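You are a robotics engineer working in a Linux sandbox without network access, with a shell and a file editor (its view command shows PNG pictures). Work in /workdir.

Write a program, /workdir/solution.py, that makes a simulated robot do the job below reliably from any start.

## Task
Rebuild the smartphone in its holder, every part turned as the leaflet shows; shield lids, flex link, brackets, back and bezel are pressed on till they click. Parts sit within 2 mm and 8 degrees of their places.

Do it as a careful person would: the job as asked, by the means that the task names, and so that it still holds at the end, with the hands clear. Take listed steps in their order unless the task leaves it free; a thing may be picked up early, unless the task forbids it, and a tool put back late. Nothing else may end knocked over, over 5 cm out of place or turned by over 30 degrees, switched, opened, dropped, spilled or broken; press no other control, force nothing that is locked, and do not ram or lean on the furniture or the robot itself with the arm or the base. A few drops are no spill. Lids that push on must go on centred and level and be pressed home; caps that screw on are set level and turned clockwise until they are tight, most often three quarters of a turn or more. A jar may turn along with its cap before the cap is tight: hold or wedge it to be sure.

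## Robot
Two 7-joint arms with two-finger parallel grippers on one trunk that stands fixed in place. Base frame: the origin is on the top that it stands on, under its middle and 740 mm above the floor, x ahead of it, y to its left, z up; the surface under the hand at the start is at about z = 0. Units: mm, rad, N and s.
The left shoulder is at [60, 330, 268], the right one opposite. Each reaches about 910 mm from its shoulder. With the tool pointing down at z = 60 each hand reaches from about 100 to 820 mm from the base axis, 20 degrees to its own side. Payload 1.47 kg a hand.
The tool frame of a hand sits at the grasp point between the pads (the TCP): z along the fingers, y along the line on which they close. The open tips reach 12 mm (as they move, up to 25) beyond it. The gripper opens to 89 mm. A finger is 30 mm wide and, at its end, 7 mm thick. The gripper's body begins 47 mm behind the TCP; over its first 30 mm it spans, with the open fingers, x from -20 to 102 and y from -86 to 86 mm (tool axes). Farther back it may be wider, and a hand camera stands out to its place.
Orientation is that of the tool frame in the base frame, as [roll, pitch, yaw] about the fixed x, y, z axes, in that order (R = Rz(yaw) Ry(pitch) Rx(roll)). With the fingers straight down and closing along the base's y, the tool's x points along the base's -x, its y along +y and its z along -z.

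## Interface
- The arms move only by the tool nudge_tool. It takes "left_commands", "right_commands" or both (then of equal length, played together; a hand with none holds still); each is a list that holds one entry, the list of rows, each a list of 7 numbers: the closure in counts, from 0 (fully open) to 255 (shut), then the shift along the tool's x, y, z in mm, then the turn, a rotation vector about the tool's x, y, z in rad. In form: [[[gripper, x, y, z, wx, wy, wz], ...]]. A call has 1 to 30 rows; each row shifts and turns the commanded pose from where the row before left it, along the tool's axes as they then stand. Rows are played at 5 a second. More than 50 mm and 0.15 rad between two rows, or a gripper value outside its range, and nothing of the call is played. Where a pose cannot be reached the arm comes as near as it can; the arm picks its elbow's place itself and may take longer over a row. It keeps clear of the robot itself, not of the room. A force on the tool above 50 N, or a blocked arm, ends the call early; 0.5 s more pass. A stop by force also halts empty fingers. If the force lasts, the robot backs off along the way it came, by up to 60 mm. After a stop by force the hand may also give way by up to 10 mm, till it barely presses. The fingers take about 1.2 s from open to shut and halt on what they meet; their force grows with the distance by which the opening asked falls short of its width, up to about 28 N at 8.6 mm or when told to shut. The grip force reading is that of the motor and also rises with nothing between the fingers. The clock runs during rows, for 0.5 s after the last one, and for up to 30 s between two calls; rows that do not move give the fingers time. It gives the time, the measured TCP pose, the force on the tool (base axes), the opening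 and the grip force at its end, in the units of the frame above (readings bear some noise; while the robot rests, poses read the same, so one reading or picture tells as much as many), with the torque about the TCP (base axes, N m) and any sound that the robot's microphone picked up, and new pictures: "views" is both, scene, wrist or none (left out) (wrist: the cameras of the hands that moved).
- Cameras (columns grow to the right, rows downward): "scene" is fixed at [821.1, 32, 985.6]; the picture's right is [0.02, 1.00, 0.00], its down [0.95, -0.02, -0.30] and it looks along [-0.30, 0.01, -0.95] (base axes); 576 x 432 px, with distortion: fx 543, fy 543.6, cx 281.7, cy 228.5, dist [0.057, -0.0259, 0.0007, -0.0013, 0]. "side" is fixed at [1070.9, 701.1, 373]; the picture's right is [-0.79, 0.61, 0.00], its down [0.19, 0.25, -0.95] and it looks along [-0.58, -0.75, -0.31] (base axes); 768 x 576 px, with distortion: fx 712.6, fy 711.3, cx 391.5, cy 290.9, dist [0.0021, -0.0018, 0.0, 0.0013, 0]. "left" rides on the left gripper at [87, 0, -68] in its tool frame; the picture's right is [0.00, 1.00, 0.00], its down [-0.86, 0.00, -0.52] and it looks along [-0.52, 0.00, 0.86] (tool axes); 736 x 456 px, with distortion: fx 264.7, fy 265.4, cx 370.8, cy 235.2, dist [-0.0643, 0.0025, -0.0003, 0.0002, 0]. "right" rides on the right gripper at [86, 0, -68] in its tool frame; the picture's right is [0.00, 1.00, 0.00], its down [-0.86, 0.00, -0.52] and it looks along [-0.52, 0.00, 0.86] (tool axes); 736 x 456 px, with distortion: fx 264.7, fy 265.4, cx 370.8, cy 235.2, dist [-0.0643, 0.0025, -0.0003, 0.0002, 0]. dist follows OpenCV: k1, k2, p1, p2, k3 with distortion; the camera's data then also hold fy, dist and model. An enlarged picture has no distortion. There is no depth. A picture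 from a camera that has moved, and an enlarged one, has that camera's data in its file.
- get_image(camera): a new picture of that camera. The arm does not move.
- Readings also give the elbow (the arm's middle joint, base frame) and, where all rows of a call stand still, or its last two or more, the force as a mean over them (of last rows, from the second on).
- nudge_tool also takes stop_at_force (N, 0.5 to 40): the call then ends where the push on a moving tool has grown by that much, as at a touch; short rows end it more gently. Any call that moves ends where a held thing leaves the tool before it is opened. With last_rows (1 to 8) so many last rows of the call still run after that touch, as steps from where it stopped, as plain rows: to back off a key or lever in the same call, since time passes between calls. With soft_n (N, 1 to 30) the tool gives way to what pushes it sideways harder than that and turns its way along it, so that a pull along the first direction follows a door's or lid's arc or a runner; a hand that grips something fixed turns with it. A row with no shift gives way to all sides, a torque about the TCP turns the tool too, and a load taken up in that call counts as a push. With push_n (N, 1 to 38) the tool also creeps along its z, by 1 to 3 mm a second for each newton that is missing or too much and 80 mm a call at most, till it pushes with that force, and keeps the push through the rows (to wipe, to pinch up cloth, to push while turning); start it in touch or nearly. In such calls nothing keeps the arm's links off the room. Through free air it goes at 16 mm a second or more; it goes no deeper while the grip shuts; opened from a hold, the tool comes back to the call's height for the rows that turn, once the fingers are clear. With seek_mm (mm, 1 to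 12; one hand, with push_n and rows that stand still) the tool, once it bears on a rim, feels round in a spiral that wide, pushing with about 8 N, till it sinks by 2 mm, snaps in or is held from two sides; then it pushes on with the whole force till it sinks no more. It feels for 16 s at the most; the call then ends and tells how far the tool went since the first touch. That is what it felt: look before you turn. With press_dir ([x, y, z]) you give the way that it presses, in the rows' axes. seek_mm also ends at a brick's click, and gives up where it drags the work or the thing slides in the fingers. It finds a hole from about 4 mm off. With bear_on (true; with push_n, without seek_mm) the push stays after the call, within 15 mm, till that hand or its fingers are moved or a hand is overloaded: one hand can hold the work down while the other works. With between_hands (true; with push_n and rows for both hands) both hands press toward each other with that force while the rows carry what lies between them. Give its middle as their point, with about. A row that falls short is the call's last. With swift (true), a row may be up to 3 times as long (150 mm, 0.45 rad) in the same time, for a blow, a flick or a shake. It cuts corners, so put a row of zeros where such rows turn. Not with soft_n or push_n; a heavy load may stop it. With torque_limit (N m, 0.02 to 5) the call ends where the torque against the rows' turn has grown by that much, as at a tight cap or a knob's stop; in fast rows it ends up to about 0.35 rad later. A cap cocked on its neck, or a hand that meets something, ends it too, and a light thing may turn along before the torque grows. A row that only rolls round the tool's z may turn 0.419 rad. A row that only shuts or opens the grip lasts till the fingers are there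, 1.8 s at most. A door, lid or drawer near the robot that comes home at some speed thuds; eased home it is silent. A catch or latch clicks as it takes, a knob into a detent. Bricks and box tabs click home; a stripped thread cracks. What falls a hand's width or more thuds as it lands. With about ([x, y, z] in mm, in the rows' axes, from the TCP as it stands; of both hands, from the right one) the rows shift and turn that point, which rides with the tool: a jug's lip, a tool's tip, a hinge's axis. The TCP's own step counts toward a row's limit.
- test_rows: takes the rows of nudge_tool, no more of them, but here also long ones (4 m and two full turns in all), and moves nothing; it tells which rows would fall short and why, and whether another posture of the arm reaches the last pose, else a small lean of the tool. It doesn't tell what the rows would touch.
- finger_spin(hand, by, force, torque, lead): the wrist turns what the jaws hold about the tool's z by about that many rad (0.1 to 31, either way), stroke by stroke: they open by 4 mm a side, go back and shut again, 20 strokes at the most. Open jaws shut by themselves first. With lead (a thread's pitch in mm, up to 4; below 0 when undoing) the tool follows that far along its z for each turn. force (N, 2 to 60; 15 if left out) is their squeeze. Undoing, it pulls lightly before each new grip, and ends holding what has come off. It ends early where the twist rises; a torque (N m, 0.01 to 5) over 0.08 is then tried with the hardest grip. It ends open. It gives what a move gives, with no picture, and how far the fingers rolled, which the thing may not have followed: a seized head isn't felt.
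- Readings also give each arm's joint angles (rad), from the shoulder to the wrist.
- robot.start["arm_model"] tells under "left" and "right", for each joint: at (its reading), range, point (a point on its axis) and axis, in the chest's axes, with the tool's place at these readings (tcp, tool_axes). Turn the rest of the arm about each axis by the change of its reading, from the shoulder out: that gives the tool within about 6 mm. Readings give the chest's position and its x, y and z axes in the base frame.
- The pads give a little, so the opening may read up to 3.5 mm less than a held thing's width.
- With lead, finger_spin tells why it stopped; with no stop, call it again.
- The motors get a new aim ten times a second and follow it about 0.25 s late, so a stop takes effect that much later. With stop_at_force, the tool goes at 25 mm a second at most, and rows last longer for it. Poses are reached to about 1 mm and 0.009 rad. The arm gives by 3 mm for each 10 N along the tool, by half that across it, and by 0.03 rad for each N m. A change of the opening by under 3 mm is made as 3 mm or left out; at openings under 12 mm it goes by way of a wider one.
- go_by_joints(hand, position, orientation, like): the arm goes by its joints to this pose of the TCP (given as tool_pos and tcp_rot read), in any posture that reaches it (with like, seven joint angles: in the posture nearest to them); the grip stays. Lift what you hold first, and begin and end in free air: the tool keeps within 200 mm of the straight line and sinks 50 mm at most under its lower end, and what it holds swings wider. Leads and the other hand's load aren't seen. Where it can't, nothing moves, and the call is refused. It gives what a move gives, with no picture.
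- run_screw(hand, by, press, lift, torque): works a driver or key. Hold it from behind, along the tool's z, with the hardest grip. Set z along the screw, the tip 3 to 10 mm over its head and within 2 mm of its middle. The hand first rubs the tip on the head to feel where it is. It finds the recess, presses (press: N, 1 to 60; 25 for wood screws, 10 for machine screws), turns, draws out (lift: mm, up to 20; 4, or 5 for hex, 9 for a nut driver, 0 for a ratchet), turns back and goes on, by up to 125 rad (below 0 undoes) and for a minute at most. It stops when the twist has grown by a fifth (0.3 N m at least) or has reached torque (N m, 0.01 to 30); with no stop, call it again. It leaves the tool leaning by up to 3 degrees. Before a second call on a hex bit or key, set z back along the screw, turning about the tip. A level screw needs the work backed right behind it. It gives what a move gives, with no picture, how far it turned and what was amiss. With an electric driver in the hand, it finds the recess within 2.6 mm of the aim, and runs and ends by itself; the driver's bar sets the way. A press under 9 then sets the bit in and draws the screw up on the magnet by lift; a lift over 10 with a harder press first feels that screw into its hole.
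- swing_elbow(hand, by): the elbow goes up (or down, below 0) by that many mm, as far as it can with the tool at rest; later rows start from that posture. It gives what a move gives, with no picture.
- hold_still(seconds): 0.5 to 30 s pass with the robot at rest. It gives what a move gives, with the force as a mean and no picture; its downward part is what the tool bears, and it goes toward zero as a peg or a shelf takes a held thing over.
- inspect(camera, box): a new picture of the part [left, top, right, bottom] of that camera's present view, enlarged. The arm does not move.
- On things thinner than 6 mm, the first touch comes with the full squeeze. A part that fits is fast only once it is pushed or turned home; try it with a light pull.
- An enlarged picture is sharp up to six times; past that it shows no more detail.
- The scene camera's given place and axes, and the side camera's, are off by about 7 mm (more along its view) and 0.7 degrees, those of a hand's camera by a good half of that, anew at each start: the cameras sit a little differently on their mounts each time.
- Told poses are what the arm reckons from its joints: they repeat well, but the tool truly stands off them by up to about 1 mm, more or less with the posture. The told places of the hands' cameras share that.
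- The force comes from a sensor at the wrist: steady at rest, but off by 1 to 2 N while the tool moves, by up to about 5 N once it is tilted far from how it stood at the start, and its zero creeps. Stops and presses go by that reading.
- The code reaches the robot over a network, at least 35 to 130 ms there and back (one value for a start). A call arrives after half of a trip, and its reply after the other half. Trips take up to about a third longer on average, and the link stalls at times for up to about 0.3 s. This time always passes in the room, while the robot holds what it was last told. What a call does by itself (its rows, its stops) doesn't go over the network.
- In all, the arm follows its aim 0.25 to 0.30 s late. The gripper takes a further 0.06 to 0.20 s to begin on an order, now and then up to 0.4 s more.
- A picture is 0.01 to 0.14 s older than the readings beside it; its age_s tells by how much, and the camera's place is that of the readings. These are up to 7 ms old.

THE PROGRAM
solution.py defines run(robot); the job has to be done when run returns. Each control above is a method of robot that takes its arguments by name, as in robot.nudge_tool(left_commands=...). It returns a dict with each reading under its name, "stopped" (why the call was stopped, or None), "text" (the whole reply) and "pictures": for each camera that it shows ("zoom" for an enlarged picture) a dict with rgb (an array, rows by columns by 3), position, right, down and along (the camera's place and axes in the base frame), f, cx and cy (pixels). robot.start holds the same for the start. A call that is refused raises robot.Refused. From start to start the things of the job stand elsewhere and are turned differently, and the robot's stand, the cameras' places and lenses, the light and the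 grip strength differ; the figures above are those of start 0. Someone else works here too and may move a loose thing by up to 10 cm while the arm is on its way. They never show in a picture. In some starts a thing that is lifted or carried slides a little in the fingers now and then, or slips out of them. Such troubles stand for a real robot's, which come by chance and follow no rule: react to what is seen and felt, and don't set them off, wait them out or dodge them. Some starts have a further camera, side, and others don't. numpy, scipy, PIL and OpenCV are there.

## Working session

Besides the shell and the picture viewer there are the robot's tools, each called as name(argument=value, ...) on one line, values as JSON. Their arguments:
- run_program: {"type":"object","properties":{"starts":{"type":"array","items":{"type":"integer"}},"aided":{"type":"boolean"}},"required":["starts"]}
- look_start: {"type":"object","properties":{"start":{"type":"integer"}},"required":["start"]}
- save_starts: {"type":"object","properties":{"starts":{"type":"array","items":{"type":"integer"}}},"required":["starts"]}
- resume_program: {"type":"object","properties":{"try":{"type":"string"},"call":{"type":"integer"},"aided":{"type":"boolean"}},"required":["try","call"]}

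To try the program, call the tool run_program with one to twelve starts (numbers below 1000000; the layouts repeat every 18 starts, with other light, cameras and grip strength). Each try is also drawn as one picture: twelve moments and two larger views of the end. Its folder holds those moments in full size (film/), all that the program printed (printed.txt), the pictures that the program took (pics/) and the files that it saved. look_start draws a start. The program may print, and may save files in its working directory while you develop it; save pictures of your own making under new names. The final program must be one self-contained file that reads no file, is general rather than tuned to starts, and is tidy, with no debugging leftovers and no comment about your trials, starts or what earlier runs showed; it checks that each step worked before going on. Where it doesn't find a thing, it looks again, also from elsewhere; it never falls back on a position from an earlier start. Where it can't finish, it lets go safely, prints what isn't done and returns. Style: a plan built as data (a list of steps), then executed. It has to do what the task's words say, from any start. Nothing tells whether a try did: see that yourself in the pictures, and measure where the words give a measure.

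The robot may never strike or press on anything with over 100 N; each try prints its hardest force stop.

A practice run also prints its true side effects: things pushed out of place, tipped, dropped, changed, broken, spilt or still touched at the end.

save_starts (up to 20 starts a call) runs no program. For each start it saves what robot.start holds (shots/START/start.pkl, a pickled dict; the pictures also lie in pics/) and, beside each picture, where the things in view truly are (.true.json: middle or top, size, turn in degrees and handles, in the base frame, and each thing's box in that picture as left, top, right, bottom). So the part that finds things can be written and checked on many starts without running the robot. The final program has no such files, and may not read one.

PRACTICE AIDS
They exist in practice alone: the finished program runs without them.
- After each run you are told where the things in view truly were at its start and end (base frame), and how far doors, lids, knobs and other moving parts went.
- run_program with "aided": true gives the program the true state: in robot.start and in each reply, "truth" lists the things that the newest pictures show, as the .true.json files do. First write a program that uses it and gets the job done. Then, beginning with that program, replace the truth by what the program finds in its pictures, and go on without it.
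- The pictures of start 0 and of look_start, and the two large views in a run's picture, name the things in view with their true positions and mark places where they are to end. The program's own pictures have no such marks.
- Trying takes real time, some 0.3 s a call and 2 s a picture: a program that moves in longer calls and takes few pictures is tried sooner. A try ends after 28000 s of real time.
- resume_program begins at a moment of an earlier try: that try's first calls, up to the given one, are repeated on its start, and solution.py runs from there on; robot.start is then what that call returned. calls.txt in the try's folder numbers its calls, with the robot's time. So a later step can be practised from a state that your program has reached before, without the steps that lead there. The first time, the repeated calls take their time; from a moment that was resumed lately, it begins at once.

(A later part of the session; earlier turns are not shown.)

```bash
cd /workdir && cat src/i_job.py src/j_plan.py
```

```text
# ---------------------------------------------------------------- fitting a part

ATTEMPTS = 12
HARDEST_PRESS = 40.0
GIVE, SIDE_GIVE, SAG = 0.3, 0.15, 0.025      # mm for each N: the arm along and across the tool, and the holder


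class Fitter:
    """Brings one part from wherever it lies into its seat."""

    def __init__(self, bench, stock, part):
        self.bench, self.stock, self.part = bench, stock, part
        self.held, self.failed = None, []
        self.moves = self.doubts = self.pushes = 0

    @property
    def arm(self):
        return self.bench.arm

    def run(self):
        part, trouble = self.part, "it would not lie flat"
        for arm in self.bench.arms:
            arm.heard = False
        for _ in range(ATTEMPTS):
            log('==', part.name, snap(self))  # DEV
            sighting, views = self.stock.seek(part)
            try:
                pose = self.on_frame(sighting, views)
                offset = part.offset(pose)
                if offset < 1.0 + 0.3 * part.clicks and self.doubts < 2:
                    self.doubts += 1
                elif offset < 8 and self.pushes < 4 and (self.failed or not part.tall):
                    self.push_home(pose)
                else:
                    grasp = self.choose(sighting, views[0])
                    self.take(sighting, grasp)
                    if not grasp.seat:
                        self.set_aside(grasp.pitch)
                        continue
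                    self.put_in(grasp)
                self.settle()
                self.stock.leads = [lead for lead in self.stock.leads if lead.part is not part]
                self.bench.seated.append(part)
                return
            except Setback as setback:
                trouble = setback
                log('SETBACK', setback)  # DEV
                self.let_go()
        raise Setback(trouble)

    def on_frame(self, sighting, views):
        """The part's pose in the frame's axes; if it lies on the frame, it is measured against that anew."""
        bench, shape = self.bench, self.part.shape
        if bench.on_holder(sighting.middle, -20):
            views = [bench.tied(view, shape.blocks(sighting.pose)) for view in views]
            if all(views):
                pose, _ = fit(views, shape, bench.frame.inv @ sighting.pose, (1, 1, 1, 0.1, 0.1, 0.1), blocks=bench.built())
                sighting.pose = bench.frame @ pose
                log('  on frame', fmt(Pose(self.part.seat).inv @ pose), round(_, 2))  # DEV
        return bench.frame.inv @ sighting.pose

    def let_go(self):
        """After a setback: set down what the hand still holds, and get clear."""
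        arm = self.arm
        if arm.holding:
            self.set_aside(0)
        else:
            arm.grip(min(FULL_WIDTH, arm.width + 4))
            arm.go(raised(arm.aim))

    def choose(self, sighting, view):
        """Pick the arm and the grasp: straight to the seat if the part lies well, else to a bare place first."""
        bench, part, pose = self.bench, self.part, sighting.pose
        around = bench.built(bench.frame) + self.stock.blocks(part)
        plan = Plan(view, sighting.middle, part.shape.radius + 30, 0.5)
        clutter = plan.clutter(part.shape.bounds(pose)) * (not bench.on_holder(sighting.middle))
        suspects = [(points, plan.sample(clutter, points) + 0.02) for points in self.failed]

        def rated(grasps):
            for grasp in grasps:
                tool = pose @ grasp.tool
                soles = tool(finger_soles(grasp.width, grasp.gap))
                cost = grasp.cost + 2 * max(0, -headroom(soles, around, 1.2) - grasp.spare)
                cost += min(1.5, 60 * plan.sample(clutter, soles[soles[:, 2] < soles[:, 2].min() + 1]).mean())
                cost += max(0, 4 - self.arm.leaflet.distance(soles).min())
                cost += sum(min(4, 8 * np.average(swept(tool, grasp, points), weights=odds)) for points, odds in suspects)
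                yield cost, grasp

        def best(grasps):
            winner = np.inf, None, None
            for cost, grasp in sorted(rated(grasps), key=lambda item: item[0]):
                for arm in bench.arms if cost < winner[0] else ():
                    total = cost + 0.2 * (arm is not bench.arm) + arm.strain(pose @ grasp.tool)
                    if grasp.seat and total < winner[0]:
                        total += arm.strain(bench.frames[arm] @ grasp.seat @ grasp.tool)
                    winner = min(winner, (total, arm, grasp), key=lambda option: option[0])
            return winner

        cost, arm, grasp = best(rough_grasps(part, pose))
        if pose.tilt < 0.07:
            grasps = [*seat_grasps(part, bench.built(), bench.tippy)]
            detour = min(g.cost for g in grasps) + 1.0 + 2 * self.moves + 3 * part.large
            cost, arm, grasp = min((cost + detour, arm, grasp), best(grasps), key=lambda option: option[0])
        if not grasp:
            raise Setback("it lies out of reach")
        log(' choose', arm.side, 'cost', round(cost, 2), round(grasp.cost, 2), 'w', grasp.width, 'tool', fmt(grasp.tool), 'seat', bool(grasp.seat), 'lift', round(grasp.lift, 2), round(grasp.floor, 2), 'pitch', grasp.pitch)  # DEV
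        keep('clutter', view, part=part.name, P=pose, G=pose @ grasp.tool, w=grasp.width, chart=np.packbits(clutter > 0), n=clutter.shape)  # DEV
        bench.use(arm)
        return grasp

    def refit(self, pose, within, margin=12):
        """Look at the part, which should be at the pose's height and within that far of it."""
        shape, view = self.part.shape, self.arm.look_at(self.part.shape, pose, margin)
        blocks = self.bench.built(self.bench.frame) if self.bench.on_holder(pose.p) else []
        starts = pose, search_near(view, shape, pose, within, max(0.4, shape.radius / 60))[1]
        seen, score = max((fit([view], shape, start, (1, 1, 0.02, 0.003, 0.003, 0.05), blocks=blocks) for start in starts),
                          key=lambda item: item[1])
        keep('refit', view, part=self.part.name, P=seen)  # DEV
        log('  refit', seen.p - pose.p, round(score, 2))  # DEV
        if score * colour_score([view], shape, seen, blocks) ** 0.7 < 0.35:
            raise Setback("it is no longer there")
        return seen

    def note_failure(self, grasp, why):
        self.failed.append(self.arm.pose(finger_soles(grasp.width, grasp.gap)))
        raise Setback(why)

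    def reach_round(self, pose, grasp):
        """Bring the open fingers down beside the part, gauging their height by touch; gives the part's pose."""
        arm, bench, shape = self.arm, self.bench, self.part.shape
        arm.set_opening(grasp.width + grasp.gap)
        tool = pose @ grasp.tool
        arm.travel(tool.moved(max(20, shape.bounds(pose).corners()[:, 2].max() - lowest(tool) + 15) * Z), tool)
        pose = self.refit(pose, 5)
        tool = pose @ grasp.tool
        bottom, top = np.sort(shape.bounds(pose).corners()[:, 2])[[0, -1]]
        arm.go(tool.moved((top + 8 - lowest(tool)) * Z))
        if bench.on_holder(pose.p):
            arm.feel(arm.tip_height - tool.p[2] + tip_length(arm.width), stride=1)
        else:
            stand = STAND_HEIGHT * (abs(bottom - STAND_HEIGHT - bench.mat) < 2)
            touched = arm.feel(arm.tip_height - bottom + stand + 2)
            error = min((arm.tip_height + height - bottom for height in (0, stand)), key=abs)
            if touched and grasp.seat and abs(error) < 1.3:
                pose = pose.moved(error * Z)
            log('  touch', touched, round(error, 2), arm.read('force'))  # DEV
        wanted = (pose @ grasp.tool).p[2] - tip_length(arm.width)
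        if arm.tip_height > wanted + grasp.spare:
            log('  above wanted', round(arm.tip_height - wanted, 2))  # DEV
            self.note_failure(grasp, "the fingers met something")
        for step in range(3):
            if abs(wanted - arm.tip_height) < 0.5 or (not step and arm.tip_height > wanted):
                break
            arm.rise(np.round(wanted - arm.tip_height))
        log('  depth error', round(wanted - arm.tip_height, 2))  # DEV
        return pose

    def take(self, sighting, grasp):
        """Pick the part up, and note its pose in the tool's axes."""
        arm, bench, part = self.arm, self.bench, self.part
        pose = self.reach_round(sighting.pose, grasp)
        if grasp.seat:
            pose = self.refit(pose, 1.5)
        if abs(pose.p[2] - STAND_HEIGHT - bench.mat) < 2 and pose.tilt < 0.07 and not bench.on_holder(pose.p):
            self.stock.stands.setdefault(part, pose)
        self.held = arm.pose.inv @ pose
        arm.grip(grasp.width - SQUEEZE)
        log('  shut', arm.width, arm.read('grip_force'), arm.read('force'))  # DEV
        if not (arm.holding and arm.rise(10) and arm.holding):
            self.note_failure(grasp, "the fingers lost it")
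        self.stock.clear(sighting)
        self.stock.expect(part, pose)
        self.failed, self.doubts, self.pushes = [], 0, 0
        if grasp.seat:
            if abs(arm.width - grasp.width) > 0.7:
                raise Setback("it sits askew in the fingers")
            grip = Pose((part.body.x, part.body.y, 0))
            squared = turn(-wrap(self.held.yaw, np.pi / 2) * Z) @ self.held.R
            self.held = Pose((self.held @ grip).p * (1, 0, 1), squared) @ grip.inv
            self.held = self.sight_held(arm.look_at(part.shape, arm.pose @ self.held), 1.0)

    def sight_held(self, view, leeway):
        """The held part's pose as the view has it; it must not have slid by more than leeway."""
        part, held = self.part, self.held
        seen, score = fit([view], part.shape, view.tool @ held, (1, 1, 0.05, 0.02, 0.02, 0.02), (14, 7, 3, 2, 1.5))
        keep('held', view, part=part.name, P=seen)  # DEV
        log('  held', (view.tool.inv @ seen).p - held.p, np.degrees(rotvec_of((view.tool.inv @ seen).R @ held.R.T)), round(score, 2), self.arm.width)  # DEV
        if score < 0.3 or np.linalg.norm((view.tool.inv @ seen).p - held.p) > leeway:
            raise Setback("it slid in the fingers")
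        return view.tool.inv @ seen

    def carry(self, goal, low):
        """Travel with the part; if it falls on the way, it is expected under the hand."""
        arm = self.arm
        try:
            arm.travel(goal, low)
        finally:
            if not arm.holding:
                pose = arm.pose @ self.held
                ground = self.bench.frame.p[2] if self.bench.on_holder(pose.p, -20) else self.bench.mat
                self.stock.expect(self.part, flat(*pose.p[:2], ground, pose.yaw))
        if not arm.holding:
            raise Setback("it slipped out of the fingers")

    def resting_places(self, pitch):
        """Where the held part may be set down, the best first: the cost, the place and the hand's yaw."""
        arm, stand = self.arm, self.stock.stands.get(self.part)
        if stand and not pitch:
            for yaw in stand.yaw - (upright(0, 0, 0, 0) @ self.held).yaw + np.pi * np.arange(2):
                yield -1, stand.p, yaw
        for cost, place in self.stock.bare_places(self.part, arm.pose.p):
            for wrist in (0, 0.5, -0.5, 1, -1, 1.5, -1.5):
                yield cost, np.array([*place[:2], self.bench.mat]), arm.outward(place) + wrist

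    def set_aside(self, pitch):
        """Set the held part down on its stand or on a bare place of the mat, with the hand tipped by pitch."""
        arm, bench, shape, held = self.arm, self.bench, self.part.shape, self.held
        things = bench.built(bench.frame) + self.stock.blocks(self.part)
        things += [Block(Pose(place), np.full(3, 8)) for place, _ in self.stock.spots]
        best = np.inf, None, None
        for cost, place, yaw in self.resting_places(pitch):
            if cost < best[0]:
                tool = upright(0, 0, 0, yaw, -pitch)
                bottom = min(lowest(tool), shape.bounds(tool @ held).corners()[:, 2].min())
                tool = tool.moved((*(place - (tool @ held)(shape.middle))[:2], place[2] - bottom))
                cost += max(0, 6 - min(np.min(thing.distance(tool(HAND[:, :3])) - HAND[:, 3]) for thing in things))
                if cost < best[0]:
                    best = min(best, (cost + arm.strain(tool), tool, place), key=lambda item: item[0])
        cost, tool, place = best
        if not tool:
            raise Setback("there is no bare place for it")
        log(' aside', round(cost, 2), fmt(tool))  # DEV
        self.moves += 1
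        self.carry(tool.moved(8 * Z), tool)
        touched = arm.feel(16)
        log('  down', touched, arm.pose.p - tool.p, arm.read('force'), arm.read('joint angles'))  # DEV
        pose = arm.pose @ held
        arm.grip(min(FULL_WIDTH, arm.width + 6))
        self.stock.expect(self.part, flat(*pose(shape.middle)[:2], place[2], pose.yaw))
        arm.go(raised(arm.aim))

    def steer(self, goal, tolerance):
        arm = self.arm
        for _ in range(5):
            error, shift, rotvec = best_step(arm.pose, self.held, goal, self.part)
            log('     steer', round(self.part.misfit(arm.pose @ self.held, goal), 2), round(error, 2), shift, np.round(rotvec / ANGLE_STEP))  # DEV
            if self.part.misfit(arm.pose @ self.held, goal) < max(tolerance, error + 0.03) and not shift[2]:
                return
            arm.play([arm.aim.moved(shift, rotvec)], still=2)

    def over_seat(self, grasp, hover):
        """Carry the part over its seat; gives the seat's exact pose."""
        arm, bench, part = self.arm, self.bench, self.part
        for _ in range(2):
            tool = bench.frame @ grasp.seat @ self.held.inv
            self.carry(tool.moved((hover + 5) * Z), tool)
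            view = arm.look_at(part.shape, arm.pose @ self.held, 30)
            seen = arm.pose @ self.sight_held(view, 0.6)
            frame = bench.sight_frame(view, part.shape.blocks(seen))
            if frame:
                keep('seat', view, part=part.name, P=seen, F=frame)  # DEV
                return frame @ grasp.seat
            bench.use(bench.other)
            try:
                bench.find_holder()
            finally:
                bench.use(arm)
        raise Setback("the holder keeps moving")

    def put_in(self, grasp):
        """Lower the part into its seat as far as the fingers allow, and let it go."""
        arm, part = self.arm, self.part
        clear = max(part.rim, grasp.lift)
        hover = grasp.floor if grasp.floor > clear else clear + 1.5
        seat = self.over_seat(grasp, hover)
        self.stock.expect(part, seat)
        for attempt in range(8):
            tolerance = 0.15 + 0.03 * attempt
            self.steer(seat.moved(hover * Z), tolerance)
            free, pose = arm.read("force")[2], arm.pose @ self.held
            log('  steered', fmt(seat.inv @ pose))  # DEV
            for _ in range(int(np.clip(hover - grasp.floor + 0.5, 0, 7))):
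                arm.rise(-1)
                pose = arm.pose @ self.held
                if arm.read("force")[2] - free > 1.5 or not arm.holding:
                    break
            log('     down', (seat.inv @ pose).p, round(part.misfit(pose, seat), 2), round(arm.read("force")[2] - free, 1))  # DEV
            if (seat.inv @ pose).p[2] < part.rim - 0.9 or part.misfit(pose, seat) < tolerance + 0.15 or not arm.holding:
                break
            arm.rise(2)
        arm.grip(grasp.width + RELEASE_GAP)
        arm.rise(25)

    def check(self):
        """See that the part is at its seat; gives how far off it is."""
        offset = self.bench.sight_seat(self.bench.examine(self.part), self.part)
        if offset > 2.6:
            raise Setback("it is not at its seat")
        return offset

    def push_home(self, pose):
        """Push a part that lies on the rim of its seat from the side, till it drops in."""
        arm, bench, part = self.arm, self.bench, self.part
        self.pushes += 1
        self.stock.expect(part, bench.frame @ Pose(part.seat))
        strokes = sorted(strokes_on(part, pose, bench.built()), key=lambda stroke: -stroke[0])[:12]
        merit, start, end = max(strokes, key=lambda stroke: stroke[0] - 0.3 * arm.strain(bench.frame @ stroke[1]))
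        arm.set_opening(0)
        arm.travel((bench.frame @ start).moved(12 * Z), bench.frame @ start)
        frame = bench.sight_frame(arm.look_at(FRAME, bench.frame), part.shape.blocks(bench.frame @ pose))
        if not frame:
            raise Setback("the holder has moved")
        start, end = frame @ start, frame @ end
        drop = np.floor(arm.tip_height - start.p[2] + tip_length(0))
        log('  push', fmt(Pose(part.seat).inv @ pose), round(merit, 2), fmt(frame.inv @ start), round(arm.tip_height - drop - frame.p[2], 2))  # DEV
        if not arm.go(arm.aim.moved(-drop * Z), stride=2, stop_at_force=2.5):
            raise Setback("the fingers met something")
        low, ahead, free = arm.aim, unit(end.p - start.p), arm.read("force")
        for _ in range(20):
            if (arm.pose.p - end.p) @ ahead > 0.2 * self.pushes or np.linalg.norm(arm.read("force") - free) > 9:
                break
            arm.go(arm.aim.moved(ahead), still=2)
            log('  pushed', round((arm.pose.p - end.p) @ ahead, 2), arm.read('force') - free, arm.reply['stopped'])  # DEV
        arm.go(low, low.moved(28 * Z), still=0)

    def press(self, spot):
        """Press with the shut fingers, ever harder if the part is to click; gives its height over its seat.

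        The arm bends sideways under the load, so each step also gives way to the sideways force.
        """
        arm, part, frame = self.arm, self.part, self.bench.frame
        top = np.add(part.seat, (*spot, part.top))
        options = sorted(presses_on(top, self.bench.built()), key=lambda option: -option[1])[:8]
        tool = frame @ max(options, key=lambda option: option[1] - 0.3 * arm.strain(frame @ option[0]))[0]
        arm.set_opening(0)
        arm.travel(tool.moved(7 * Z), tool)
        free = arm.read("force")
        arm.feel(10, stride=1)
        start = arm.aim
        for steps_left in range(14 if part.clicks else 1, -1, -1):
            force = arm.read("force") - free
            height = frame.inv((*arm.pose.p[:2], arm.tip_height))[2] - top[2] + SAG * force[2]
            step = min(2.0, GIVE * ((HARDEST_PRESS if part.clicks else 7) - force[2]))
            if start is arm.aim: log('     touch', round(height, 2), force)  # DEV
            if arm.heard or height > 2.8 or step < 0.5 or not steps_left:
                break
            arm.play([arm.aim.moved((*(1.5 * SIDE_GIVE * force[:2]), -step))], still=2)
        log('     press', round(height, 2), force, arm.heard, arm.reply['stopped'] or '')  # DEV
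        arm.go(start, start.moved(25 * Z), still=0)
        return height

    def settle(self):
        """Make sure that the part is home: by its click if it has one, else by sight."""
        offset = self.check()
        if self.part.clicks:
            heights = [self.press(spot) for spot in self.part.spots if not self.arm.heard]
            home = self.arm.heard or (self.doubts and max(heights) < 0.35)
        else:
            if 1.0 < offset < 1.9:
                self.press((0, 0))
                offset = self.check()
            home = offset < 1.0 + 0.3 * self.doubts
        if not home:
            raise Setback("it did not go home")


# ---------------------------------------------------------------- the plan

def make_plan(bench, stock):
    """The job as a list of steps: what each achieves, how often it is tried, and its action with the arguments."""
    def fit_part(part):
        Fitter(bench, stock, part).run()

    def review():
        displaced = bench.displaced()
        for part in displaced:
            bench.seated.remove(part)
            stock.expect(part, bench.frame @ Pose(part.seat))
        for part in displaced:
            fit_part(part)

    plan = [("find the leaflet", 1, bench.find_leaflet), ("find the holder", 2, bench.find_holder)]
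    for arm in bench.arms:
        plan += [(f"gauge the {arm.side} camera", 3, bench.calibrate, arm.side),
                 (f"gauge the {arm.side} finger tips", 3, bench.gauge_tips)]
        plan += [("survey the table", 2, stock.survey, y) for y in STATIONS if y * arm.sign > 0]
    for panel in LEAFLET:
        plan += [(f"fit the {part.name}", 1, fit_part, part) for part in panel]
        if BACK not in panel and BEZEL not in panel:
            plan.append(("check the parts in the frame", 1, review))
    return plan


def carry_out(step):
    """Gives what went wrong at the last try, or None when the step is done."""
    _, tries, action, *arguments = step
    trouble = None
    for _ in range(tries):
        try:
            return action(*arguments)
        except Setback as setback:
            trouble = setback
            log('STEP SETBACK', setback)  # DEV
    return trouble


def withdraw(bench):
    """Set down whatever a hand holds, and park both."""
    for arm in sorted(bench.arms, key=lambda each: each is not bench.arm):
        if arm.holding:
            arm.feel(arm.tip_height + 2)
            arm.grip(arm.width + 6)
        try:
            bench.park(arm)
        except Setback:
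            arm.rise(100)


def run(robot):
    bench = Bench(robot)
    plan = make_plan(bench, Stock(bench))
    for number, step in enumerate(plan):
        trouble = carry_out(step)
        if trouble:
            print(f"Could not {step[0]}: {trouble}.")
            print("Not done:", "; ".join(dict.fromkeys(later[0] for later in plan[number:])))
            break
    else:
        print("The phone is rebuilt.")
    withdraw(bench)
```

```bash
cd /workdir && cat src/a_geom.py src/b_model.py
```

```text
"""Rebuild the smartphone in its holder, step by step as the leaflet shows."""
import copy
import itertools
from dataclasses import dataclass
from functools import cached_property, partial

import cv2
import numpy as np
from scipy.spatial.transform import Rotation


class Setback(Exception):
    """A step did not work and may be tried anew."""


# ---------------------------------------------------------------- geometry

X, Y, Z = np.eye(3)


def unit(v):
    return v / np.maximum(np.linalg.norm(v, axis=-1, keepdims=True), 1e-12)


def turn(rotvec):
    return cv2.Rodrigues(np.asarray(rotvec, float))[0]


def rotvec_of(R):
    return Rotation.from_matrix(R).as_rotvec()


def wrap(angle, period=2 * np.pi):
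    return (angle + period / 2) % period - period / 2


def apart(a, b):
    """The distance between two places as seen from above."""
    return np.hypot(a[0] - b[0], a[1] - b[1])


class Pose:
    """A rigid placement: axes R and origin p."""

    def __init__(self, p=(0, 0, 0), R=np.eye(3)):
        self.p, self.R = np.array(p, float), np.array(R, float)

    def __matmul__(self, other):
        return Pose(self.p + self.R @ other.p, self.R @ other.R)

    def __call__(self, points):
        return np.asarray(points, float) @ self.R.T + self.p

    @property
    def inv(self):
        return Pose(-self.R.T @ self.p, self.R.T)

    @property
    def yaw(self):
        return np.arctan2(self.R[1, 0], self.R[0, 0])

    @property
    def tilt(self):
        return np.arccos(np.clip(self.R[2, 2], -1, 1))

    def moved(self, shift, rotvec=(0, 0, 0)):
        """Shifted and turned about its own origin, both in the outer axes."""
        return Pose(self.p + shift, turn(rotvec) @ self.R)


def flat(x, y, z, yaw=0.0):
    return Pose((x, y, z), turn(yaw * Z))


@dataclass
class Block:
    """An oriented box that hides things or stands in the way."""
    pose: Pose
    half: np.ndarray

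    def corners(self):
        return self.pose(np.array(list(itertools.product((-1, 1), repeat=3))) * self.half)

    def distance(self, points):
        return np.linalg.norm(np.maximum(np.abs(self.pose.inv(points)) - self.half, 0), axis=-1)

    def crossed(self, points, eye, margin=0.0):
        """Which of the lines from the points to the eye pass through the box."""
        local = self.pose.inv
        a = local(points)
        d = local(eye) - a
        d[np.abs(d) < 1e-9] = 1e-9
        t = np.stack([(s * (self.half + margin) - a) / d for s in (-1, 1)])
        enter, leave = t.min(0).max(1), t.max(0).min(1)
        return (enter < leave) & (leave > 0) & (enter < 1)

    def headroom(self, points, margin):
        """How far the points can sink before one that is within margin of the box's outline meets its top."""
        local = flat(*self.pose.p, self.pose.yaw).inv
        half = np.abs(local.R @ self.pose.R) @ self.half
        q = local(points)
        return np.min(q[np.all(np.abs(q[:, :2]) < half[:2] + margin, axis=1), 2], initial=np.inf) - half[2]


def headroom(points, blocks, margin):
    middle = points.mean(0)
    radius = np.linalg.norm(points - middle, axis=1).max() + 2 * margin
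    return min((b.headroom(points, margin) for b in blocks
                if np.hypot(*(b.pose.p - middle)[:2]) < radius + np.linalg.norm(b.half)), default=np.inf)


def block(pose, lo, hi):
    lo, hi = np.array(lo, float), np.array(hi, float)
    return Block(pose @ Pose((lo + hi) / 2), np.abs(hi - lo) / 2)


class View:
    """An undistorted picture from a hand's camera, with the boxes that stand before it."""

    def __init__(self, picture, tool, camera, zoom, blocks):
        self.tool, self.told_f, self.blocks = tool, picture["f"], blocks
        self.centre = np.array([picture["cx"], picture["cy"]]) - 0.5
        self.rgb = cv2.GaussianBlur(np.asarray(picture["rgb"], np.float32), (0, 0), 0.7)
        self.size = np.array(self.rgb.shape[1::-1])
        self.correct(camera, zoom)

    @cached_property
    def field(self):
        return cv2.GaussianBlur(edge_field(np.sqrt(self.rgb + 10), 0.02), (0, 0), 2)

    def correct(self, camera, zoom):
        self.pose, self.f = self.tool @ camera, self.told_f * zoom

    def relative_to(self, pose):
        """The same view in the axes of a pose."""
        view = copy.copy(self)
        view.pose, view.blocks = pose.inv @ self.pose, [Block(pose.inv @ b.pose, b.half) for b in self.blocks]
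        return view

    def project(self, points):
        q = (points - self.pose.p) @ self.pose.R
        return self.centre + self.f * q[..., :2] / np.maximum(q[..., 2:], 1.0)

    def on_plane(self, pixels, z):
        q = (np.atleast_2d(pixels) - self.centre) / self.f
        d = np.column_stack([q, np.ones(len(q))]) @ self.pose.R.T
        return self.pose.p + d * (z - self.pose.p[2]) / np.minimum(d[:, 2:], -1e-3)

    def pixels_per_mm(self, point):
        return self.f / max((point - self.pose.p) @ self.pose.R[:, 2], 1.0)

    def inside(self, pixels, border=4):
        return np.all((pixels > border) & (pixels < self.size - 1 - border), axis=-1)

    def sees(self, points, blocks=(), margin=0.4):
        seen = self.inside(self.project(points))
        for b in (*self.blocks, *blocks):
            seen &= ~b.crossed(points, self.pose.p, margin)
        return seen

    def hidden(self, pixels):
        """Which pixels show the boxes that stand before the camera."""
        mask = np.zeros(self.size[::-1], np.uint8)
        for b in self.blocks:
            outline = cv2.convexHull(np.clip(self.project(b.corners()), -9999, 9999).astype(np.int32))
            cv2.fillConvexPoly(mask, outline, 1)
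        cells = np.clip(pixels, 0, self.size - 1).astype(int)
        return cv2.dilate(mask, np.ones((9, 9)))[cells[..., 1], cells[..., 0]] > 0

    def sample(self, pixels):
        shape = pixels.shape[:-1]
        grid = pixels.reshape(shape[0], -1, 2).astype(np.float32)
        out = cv2.remap(self.rgb, grid, None, cv2.INTER_LINEAR, borderMode=cv2.BORDER_REPLICATE)
        return out.reshape(*shape, 3)


# ---------------------------------------------------------------- shapes and their edges

@dataclass
class Box:
    """A solid piece of a thing; bevel is the radius of its edges, corner that of its outline."""
    x: float
    y: float
    w: float
    h: float
    z0: float
    z1: float
    colour: str = None
    bevel: float = 0.0
    corner: float = 0.0
    outline: bool = True

    def placed(self, pose):
        return block(pose, (self.x - self.w / 2, self.y - self.h / 2, self.z0),
                     (self.x + self.w / 2, self.y + self.h / 2, self.z1))


@dataclass
class Mark:
    """A patch on top of a thing: a rectangle, or a disc of diameter w where h is None; a disc may stand proud."""
    x: float
    y: float
    w: float
    h: float
    z: float
    colour: str = None
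    sides: str = "+x-x+y-y"
    proud: float = 0.0

    def holds(self, points, margin):
        d = np.abs(points[:, :2] - (self.x, self.y))
        if self.h is None:
            return np.hypot(*d.T) < self.w / 2 + margin
        return np.all(d < np.array([self.w, self.h]) / 2 + margin, axis=1)


def spread(length, step):
    count = max(2, int(round(length / step)))
    return ((np.arange(count) + 0.5) / count - 0.5) * length


class Shape:
    """The edges and colours by which a thing is recognised. Its origin is the middle of its underside."""

    def __init__(self, *pieces, step=None, trust=0.4):
        """trust is how much its outline counts against the edges of its marks."""
        self.boxes = [p for p in pieces if isinstance(p, Box)]
        self.marks = [p for p in pieces if isinstance(p, Mark)]
        lo = np.min([(b.x - b.w / 2, b.y - b.h / 2, b.z0) for b in self.boxes], axis=0)
        hi = np.max([(b.x + b.w / 2, b.y + b.h / 2, b.z1) for b in self.boxes], axis=0)
        self.size, self.middle = hi - lo, (hi + lo) / 2
        self.radius = np.hypot(*self.size[:2]) / 2
        step = step or float(np.clip(self.radius / 14, 0.7, 2.0))
        rows = []
        for index, piece in enumerate(pieces):
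            edges = self._box_edges if isinstance(piece, Box) else self._mark_edges
            rows += [np.hstack([*row, index]) for row in edges(piece, step)]
        rows = np.array(rows)
        self.point, self.along, self.face_a, self.face_b = (rows[:, i:i + 3] for i in (0, 3, 6, 9))
        self.bevel, self.is_mark, self.piece = rows[:, 12], rows[:, 13] > 0, rows[:, 14].astype(int)
        self.pieces, self.trust = pieces, trust
        self.opaque = [(pieces.index(box), own) for box, own in zip(self.boxes, self.blocks(Pose()))
                       if len(self.boxes) > 1 and (box.outline or box.colour)]
        rows = np.array([np.hstack([*row, index]) for index, piece in enumerate(pieces) if piece.colour
                         for row in self._surface(piece, 1.5 * step)]).reshape(-1, 7)
        for index, mark in enumerate(pieces):
            if isinstance(mark, Mark):
                rows = rows[~(mark.holds(rows, 0.4) & (rows[:, 5] > 0) & (rows[:, 6] < index))]
        self.dot, self.facing, self.owner = rows[:, :3], rows[:, 3:6], rows[:, 6].astype(int)

    @staticmethod
    def _surface(piece, step):
        if isinstance(piece, Mark):
            dots = np.array([(piece.x + x, piece.y + y, piece.z) for x in spread(piece.w - 0.8, step)
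                             for y in spread((piece.h or piece.w) - 0.8, step)])
            return [(dot, Z) for dot in dots[piece.holds(dots, -0.4)]]
        middle = np.array([piece.x, piece.y, (piece.z0 + piece.z1) / 2])
        size = np.array([piece.w, piece.h, piece.z1 - piece.z0])
        return [(middle + sign * size * out / 2 + a * np.roll(out, 1) + b * np.roll(out, 2), sign * out)
                for out in np.eye(3) for sign in (-1, 1)
                for a in spread(0.85 * size @ np.roll(out, 1), step) for b in spread(0.85 * size @ np.roll(out, 2), step)]

    @staticmethod
    def _box_edges(box, step):
        if not box.outline:
            return
        middle = np.array([box.x, box.y, (box.z0 + box.z1) / 2])
        half = np.array([box.w, box.h, box.z1 - box.z0]) / 2
        corner = max(box.corner, box.bevel)
        for k, (i, j) in enumerate(((1, 2), (0, 2), (0, 1))):
            radius, end = (corner, box.bevel) if k == 2 else (box.bevel, corner)
            length = 2 * (half[k] - end) - 0.6
            if length < 1.0:
                continue
            for si, sj in itertools.product((-1, 1), repeat=2):
                a, b, along = si * np.eye(3)[i], sj * np.eye(3)[j], np.eye(3)[k]
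                base = middle + a * (half[i] - radius) + b * (half[j] - radius)
                for t in spread(length, step):
                    yield base + t * along, along, a, b, radius, 0

    @staticmethod
    def _mark_edges(mark, step):
        middle = np.array([mark.x, mark.y, mark.z])
        if mark.h is None:
            for angle in spread(2 * np.pi, min(2 * step / mark.w, 1.0)):
                out = np.array([np.cos(angle), np.sin(angle), 0])
                yield middle + out * mark.w / 2, np.cross(Z, out), Z, out, 0, not mark.proud
                if mark.proud:
                    yield middle + out * mark.w / 2 - mark.proud * Z, np.cross(Z, out), -Z, out, 0, 0
            return
        for name, out, depth, length in (("+x", X, mark.w, mark.h), ("-x", -X, mark.w, mark.h),
                                         ("+y", Y, mark.h, mark.w), ("-y", -Y, mark.h, mark.w)):
            if name in mark.sides:
                for t in spread(length - min(1.0, length / 3), step):
                    yield middle + out * depth / 2 + t * np.cross(Z, out), np.cross(Z, out), Z, out, 0, 1

    def bounds(self, pose):
        return Block(pose @ Pose(self.middle), self.size / 2)

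    def blocks(self, pose):
        return [box.placed(pose) for box in self.boxes]

    def contour(self, eye):
        """Index, place and outward direction of the edge points that show from an eye in the shape's axes."""
        sight = unit(eye - self.point)
        a, b = np.sum(sight * self.face_a, 1), np.sum(sight * self.face_b, 1)
        shown = np.where(self.is_mark, a > 0.2, a * b < 0)
        out = unit(np.cross(self.along, sight))
        out *= np.sign(np.sum(out * (self.face_b + self.face_a * ~self.is_mark[:, None]), 1))[:, None]
        points = self.point + out * self.bevel[:, None]
        index = np.flatnonzero(shown & self._clear(points + 0.3 * (sight + out), self.piece, eye))
        return index, points[index], out[index]

    def _clear(self, points, owners, eye):
        clear = np.ones(len(points), bool)
        for index, own in self.opaque:
            clear &= ~own.crossed(points, eye, -0.1) | (owners == index)
        return clear

    def colours(self, view, pose, blocks=()):
        """For each coloured piece that shows: the name of its colour, and the colours that the view has there."""
        eye = pose.inv(view.pose.p)
        shown = (np.sum(unit(eye - self.dot) * self.facing, 1) > 0.3) & self._clear(self.dot, self.owner, eye)
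        shown &= view.sees(pose(self.dot), blocks)
        return [(self.pieces[index].colour, view.sample(view.project(pose(self.dot[shown & (self.owner == index)]))))
                for index in np.unique(self.owner[shown])]


@dataclass
class Edges:
    """Edge points of a shape and where a view shows them."""
    view: View
    trust: np.ndarray
    points: np.ndarray
    normals: np.ndarray
    found: np.ndarray
    weight: np.ndarray

    def misses(self, pose):
        return np.sum((self.view.project(pose(self.points)) - self.found) * self.normals, 1)


def find_edges(view, shape, pose, reach, blocks=()):
    """Look across every visible edge of the shape, up to reach pixels away, for the step in colour."""
    index, points, out = shape.contour(pose.inv(view.pose.p))
    seen = view.sees(pose(points), blocks)
    index, points, out = index[seen], points[seen], out[seen]
    pixels = view.project(pose(points))
    if not len(index):
        return Edges(view, np.zeros(0), points, pixels, pixels, np.zeros(0))
    along = unit(view.project(pose(points + 0.1 * shape.along[index])) - pixels)
    normals = along[:, ::-1] * (1, -1)
    normals *= np.sign(np.sum((view.project(pose(points + out)) - pixels) * normals, 1))[:, None]
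    t = np.arange(-np.ceil(reach) - 1.5, np.ceil(reach) + 1.6, 0.5)
    line = pixels[:, None] + normals[:, None] * t[:, None]
    profile = sum(view.sample(line + k * along[:, None]) for k in (-2, -1, 0, 1, 2)) / 5
    slope = np.linalg.norm(profile[:, 3:] - profile[:, :-3], axis=2)
    t = (t[3:] + t[:-3]) / 2
    left, peak, right = slope[:, :-2], slope[:, 1:-1], slope[:, 2:]
    merit = np.where((peak >= left) & (peak >= right), np.sqrt(peak) * np.exp(-0.5 * (t[1:-1] / reach) ** 2), 0)
    row, k = np.arange(len(index)), merit.argmax(1)
    left, peak, right = left[row, k], peak[row, k], right[row, k]
    shift = t[1:-1][k] + 0.5 * np.clip(0.5 * (left - right) / np.minimum(left - 2 * peak + right, -1e-6), -1, 1)
    weight = np.clip((peak - 3) / 9, 0, 1) * (merit[row, k] > 0)
    trust = np.where(shape.is_mark[index], 1, shape.trust)
    return Edges(view, trust, points, normals, pixels + normals * shift[:, None], weight)


def solve(misses, x, weight, prior, scale, rounds=2):
    """Robust least squares: misses(x) in pixels, with prior(x) in standard deviations."""
    for _ in range(rounds):
        def both(y):
            return np.concatenate([misses(y), prior(y)])
        r = both(x)
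        J = np.column_stack([(both(x + 1e-5 * e) - r) / 1e-5 for e in np.eye(len(x))])
        step, w = np.zeros(len(x)), np.ones(len(r))
        for _ in range(5):
            w[:len(weight)] = weight / (1 + ((r + J @ step)[:len(weight)] / scale) ** 2) / scale ** 2 / 4
            step = -np.linalg.solve(J.T @ (J * w[:, None]) + 1e-9 * np.eye(len(x)), J.T @ (w * r))
        x = x + step
    return x


def fit(views, shape, pose, slack=(3, 3, 3, 0.1, 0.1, 0.2), reaches=(6, 3, 2, 1.5), blocks=(), riders=()):
    """The pose at which the shape's edges match the views, and the share of them that do.

    slack tells how far (mm, rad, outer axes) the answer may stray from the given pose;
    riders are further shapes, each with its place on the first.
    """
    members = [(shape, Pose()), *riders]
    middle = Pose(shape.middle)

    def placed(x):
        return (pose @ middle).moved(x[:3], x[3:]) @ middle.inv

    def misses(x):
        whole = placed(x)
        return np.concatenate([e.misses(whole @ place) for e, place in edges])

    x = np.zeros(6)
    for reach in reaches:
        solids = [member.blocks(placed(x) @ place) for member, place in members]
        edges = [(find_edges(view, member, placed(x) @ place, reach,
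                             [*blocks, *(b for other in solids if other is not own for b in other)]), place)
                 for view in views for (member, place), own in zip(members, solids)]
        weight = np.concatenate([e.weight * e.trust for e, _ in edges])
        if len(weight) < 8:
            return pose, 0.0
        x = solve(misses, x, weight, lambda y: y / slack, reach / 3, rounds=1)
    hits = [e.weight * (np.abs(e.misses(placed(x) @ place)) < 0.8 + 0.12 * e.view.pixels_per_mm(pose.p))
            for e, place in edges]
    return placed(x), float(np.concatenate(hits).mean())


NEUTRAL = np.array([-0.06, 0.02])
HUES = {"black": (0, 0), "silver": (0, 0), "white": (0, 0), "gold": (0.17, -0.72), "copper": (0.43, -0.62),
        "red": (0.9, 0), "purple": (0.2, 0.42), "blue": (-0.28, 0.4), "teal": (-0.8, 0), "green": (-0.4, -0.16)}


def likeness(name, rgb):
    """How well (0 to 1) colours suit their name; glare may wash a colour out."""
    hue, light = np.array(HUES[name]), rgb.max(1)
    tint = np.log((rgb[:, ::2] + 8) / (rgb[:, 1:2] + 8)) - NEUTRAL
    strength = np.clip(tint @ hue / (hue @ hue + 1e-9), np.interp(light, (190, 245), (0.5, 0)), 1.8)
    suits = np.exp(-0.5 * np.sum((tint - strength[:, None] * hue) ** 2, 1) / (0.16 + 0.1 * strength * np.linalg.norm(hue)) ** 2)
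    if name == "black":
        return suits * np.interp(light, (120, 190), (1, 0))
    return suits * (1 if hue.any() else np.interp(light, (50, 100), (0, 1)))


def colour_score(views, shape, pose, blocks=()):
    """How well the views show the shape's colours in their places; small pieces count for more than their size."""
    pieces = [likeness(*piece) for view in views for piece in shape.colours(view, pose, blocks)]
    weights = np.sqrt([len(piece) for piece in pieces])
    return float(weights @ [piece.mean() for piece in pieces] / weights.sum()) if pieces else 0.0
```

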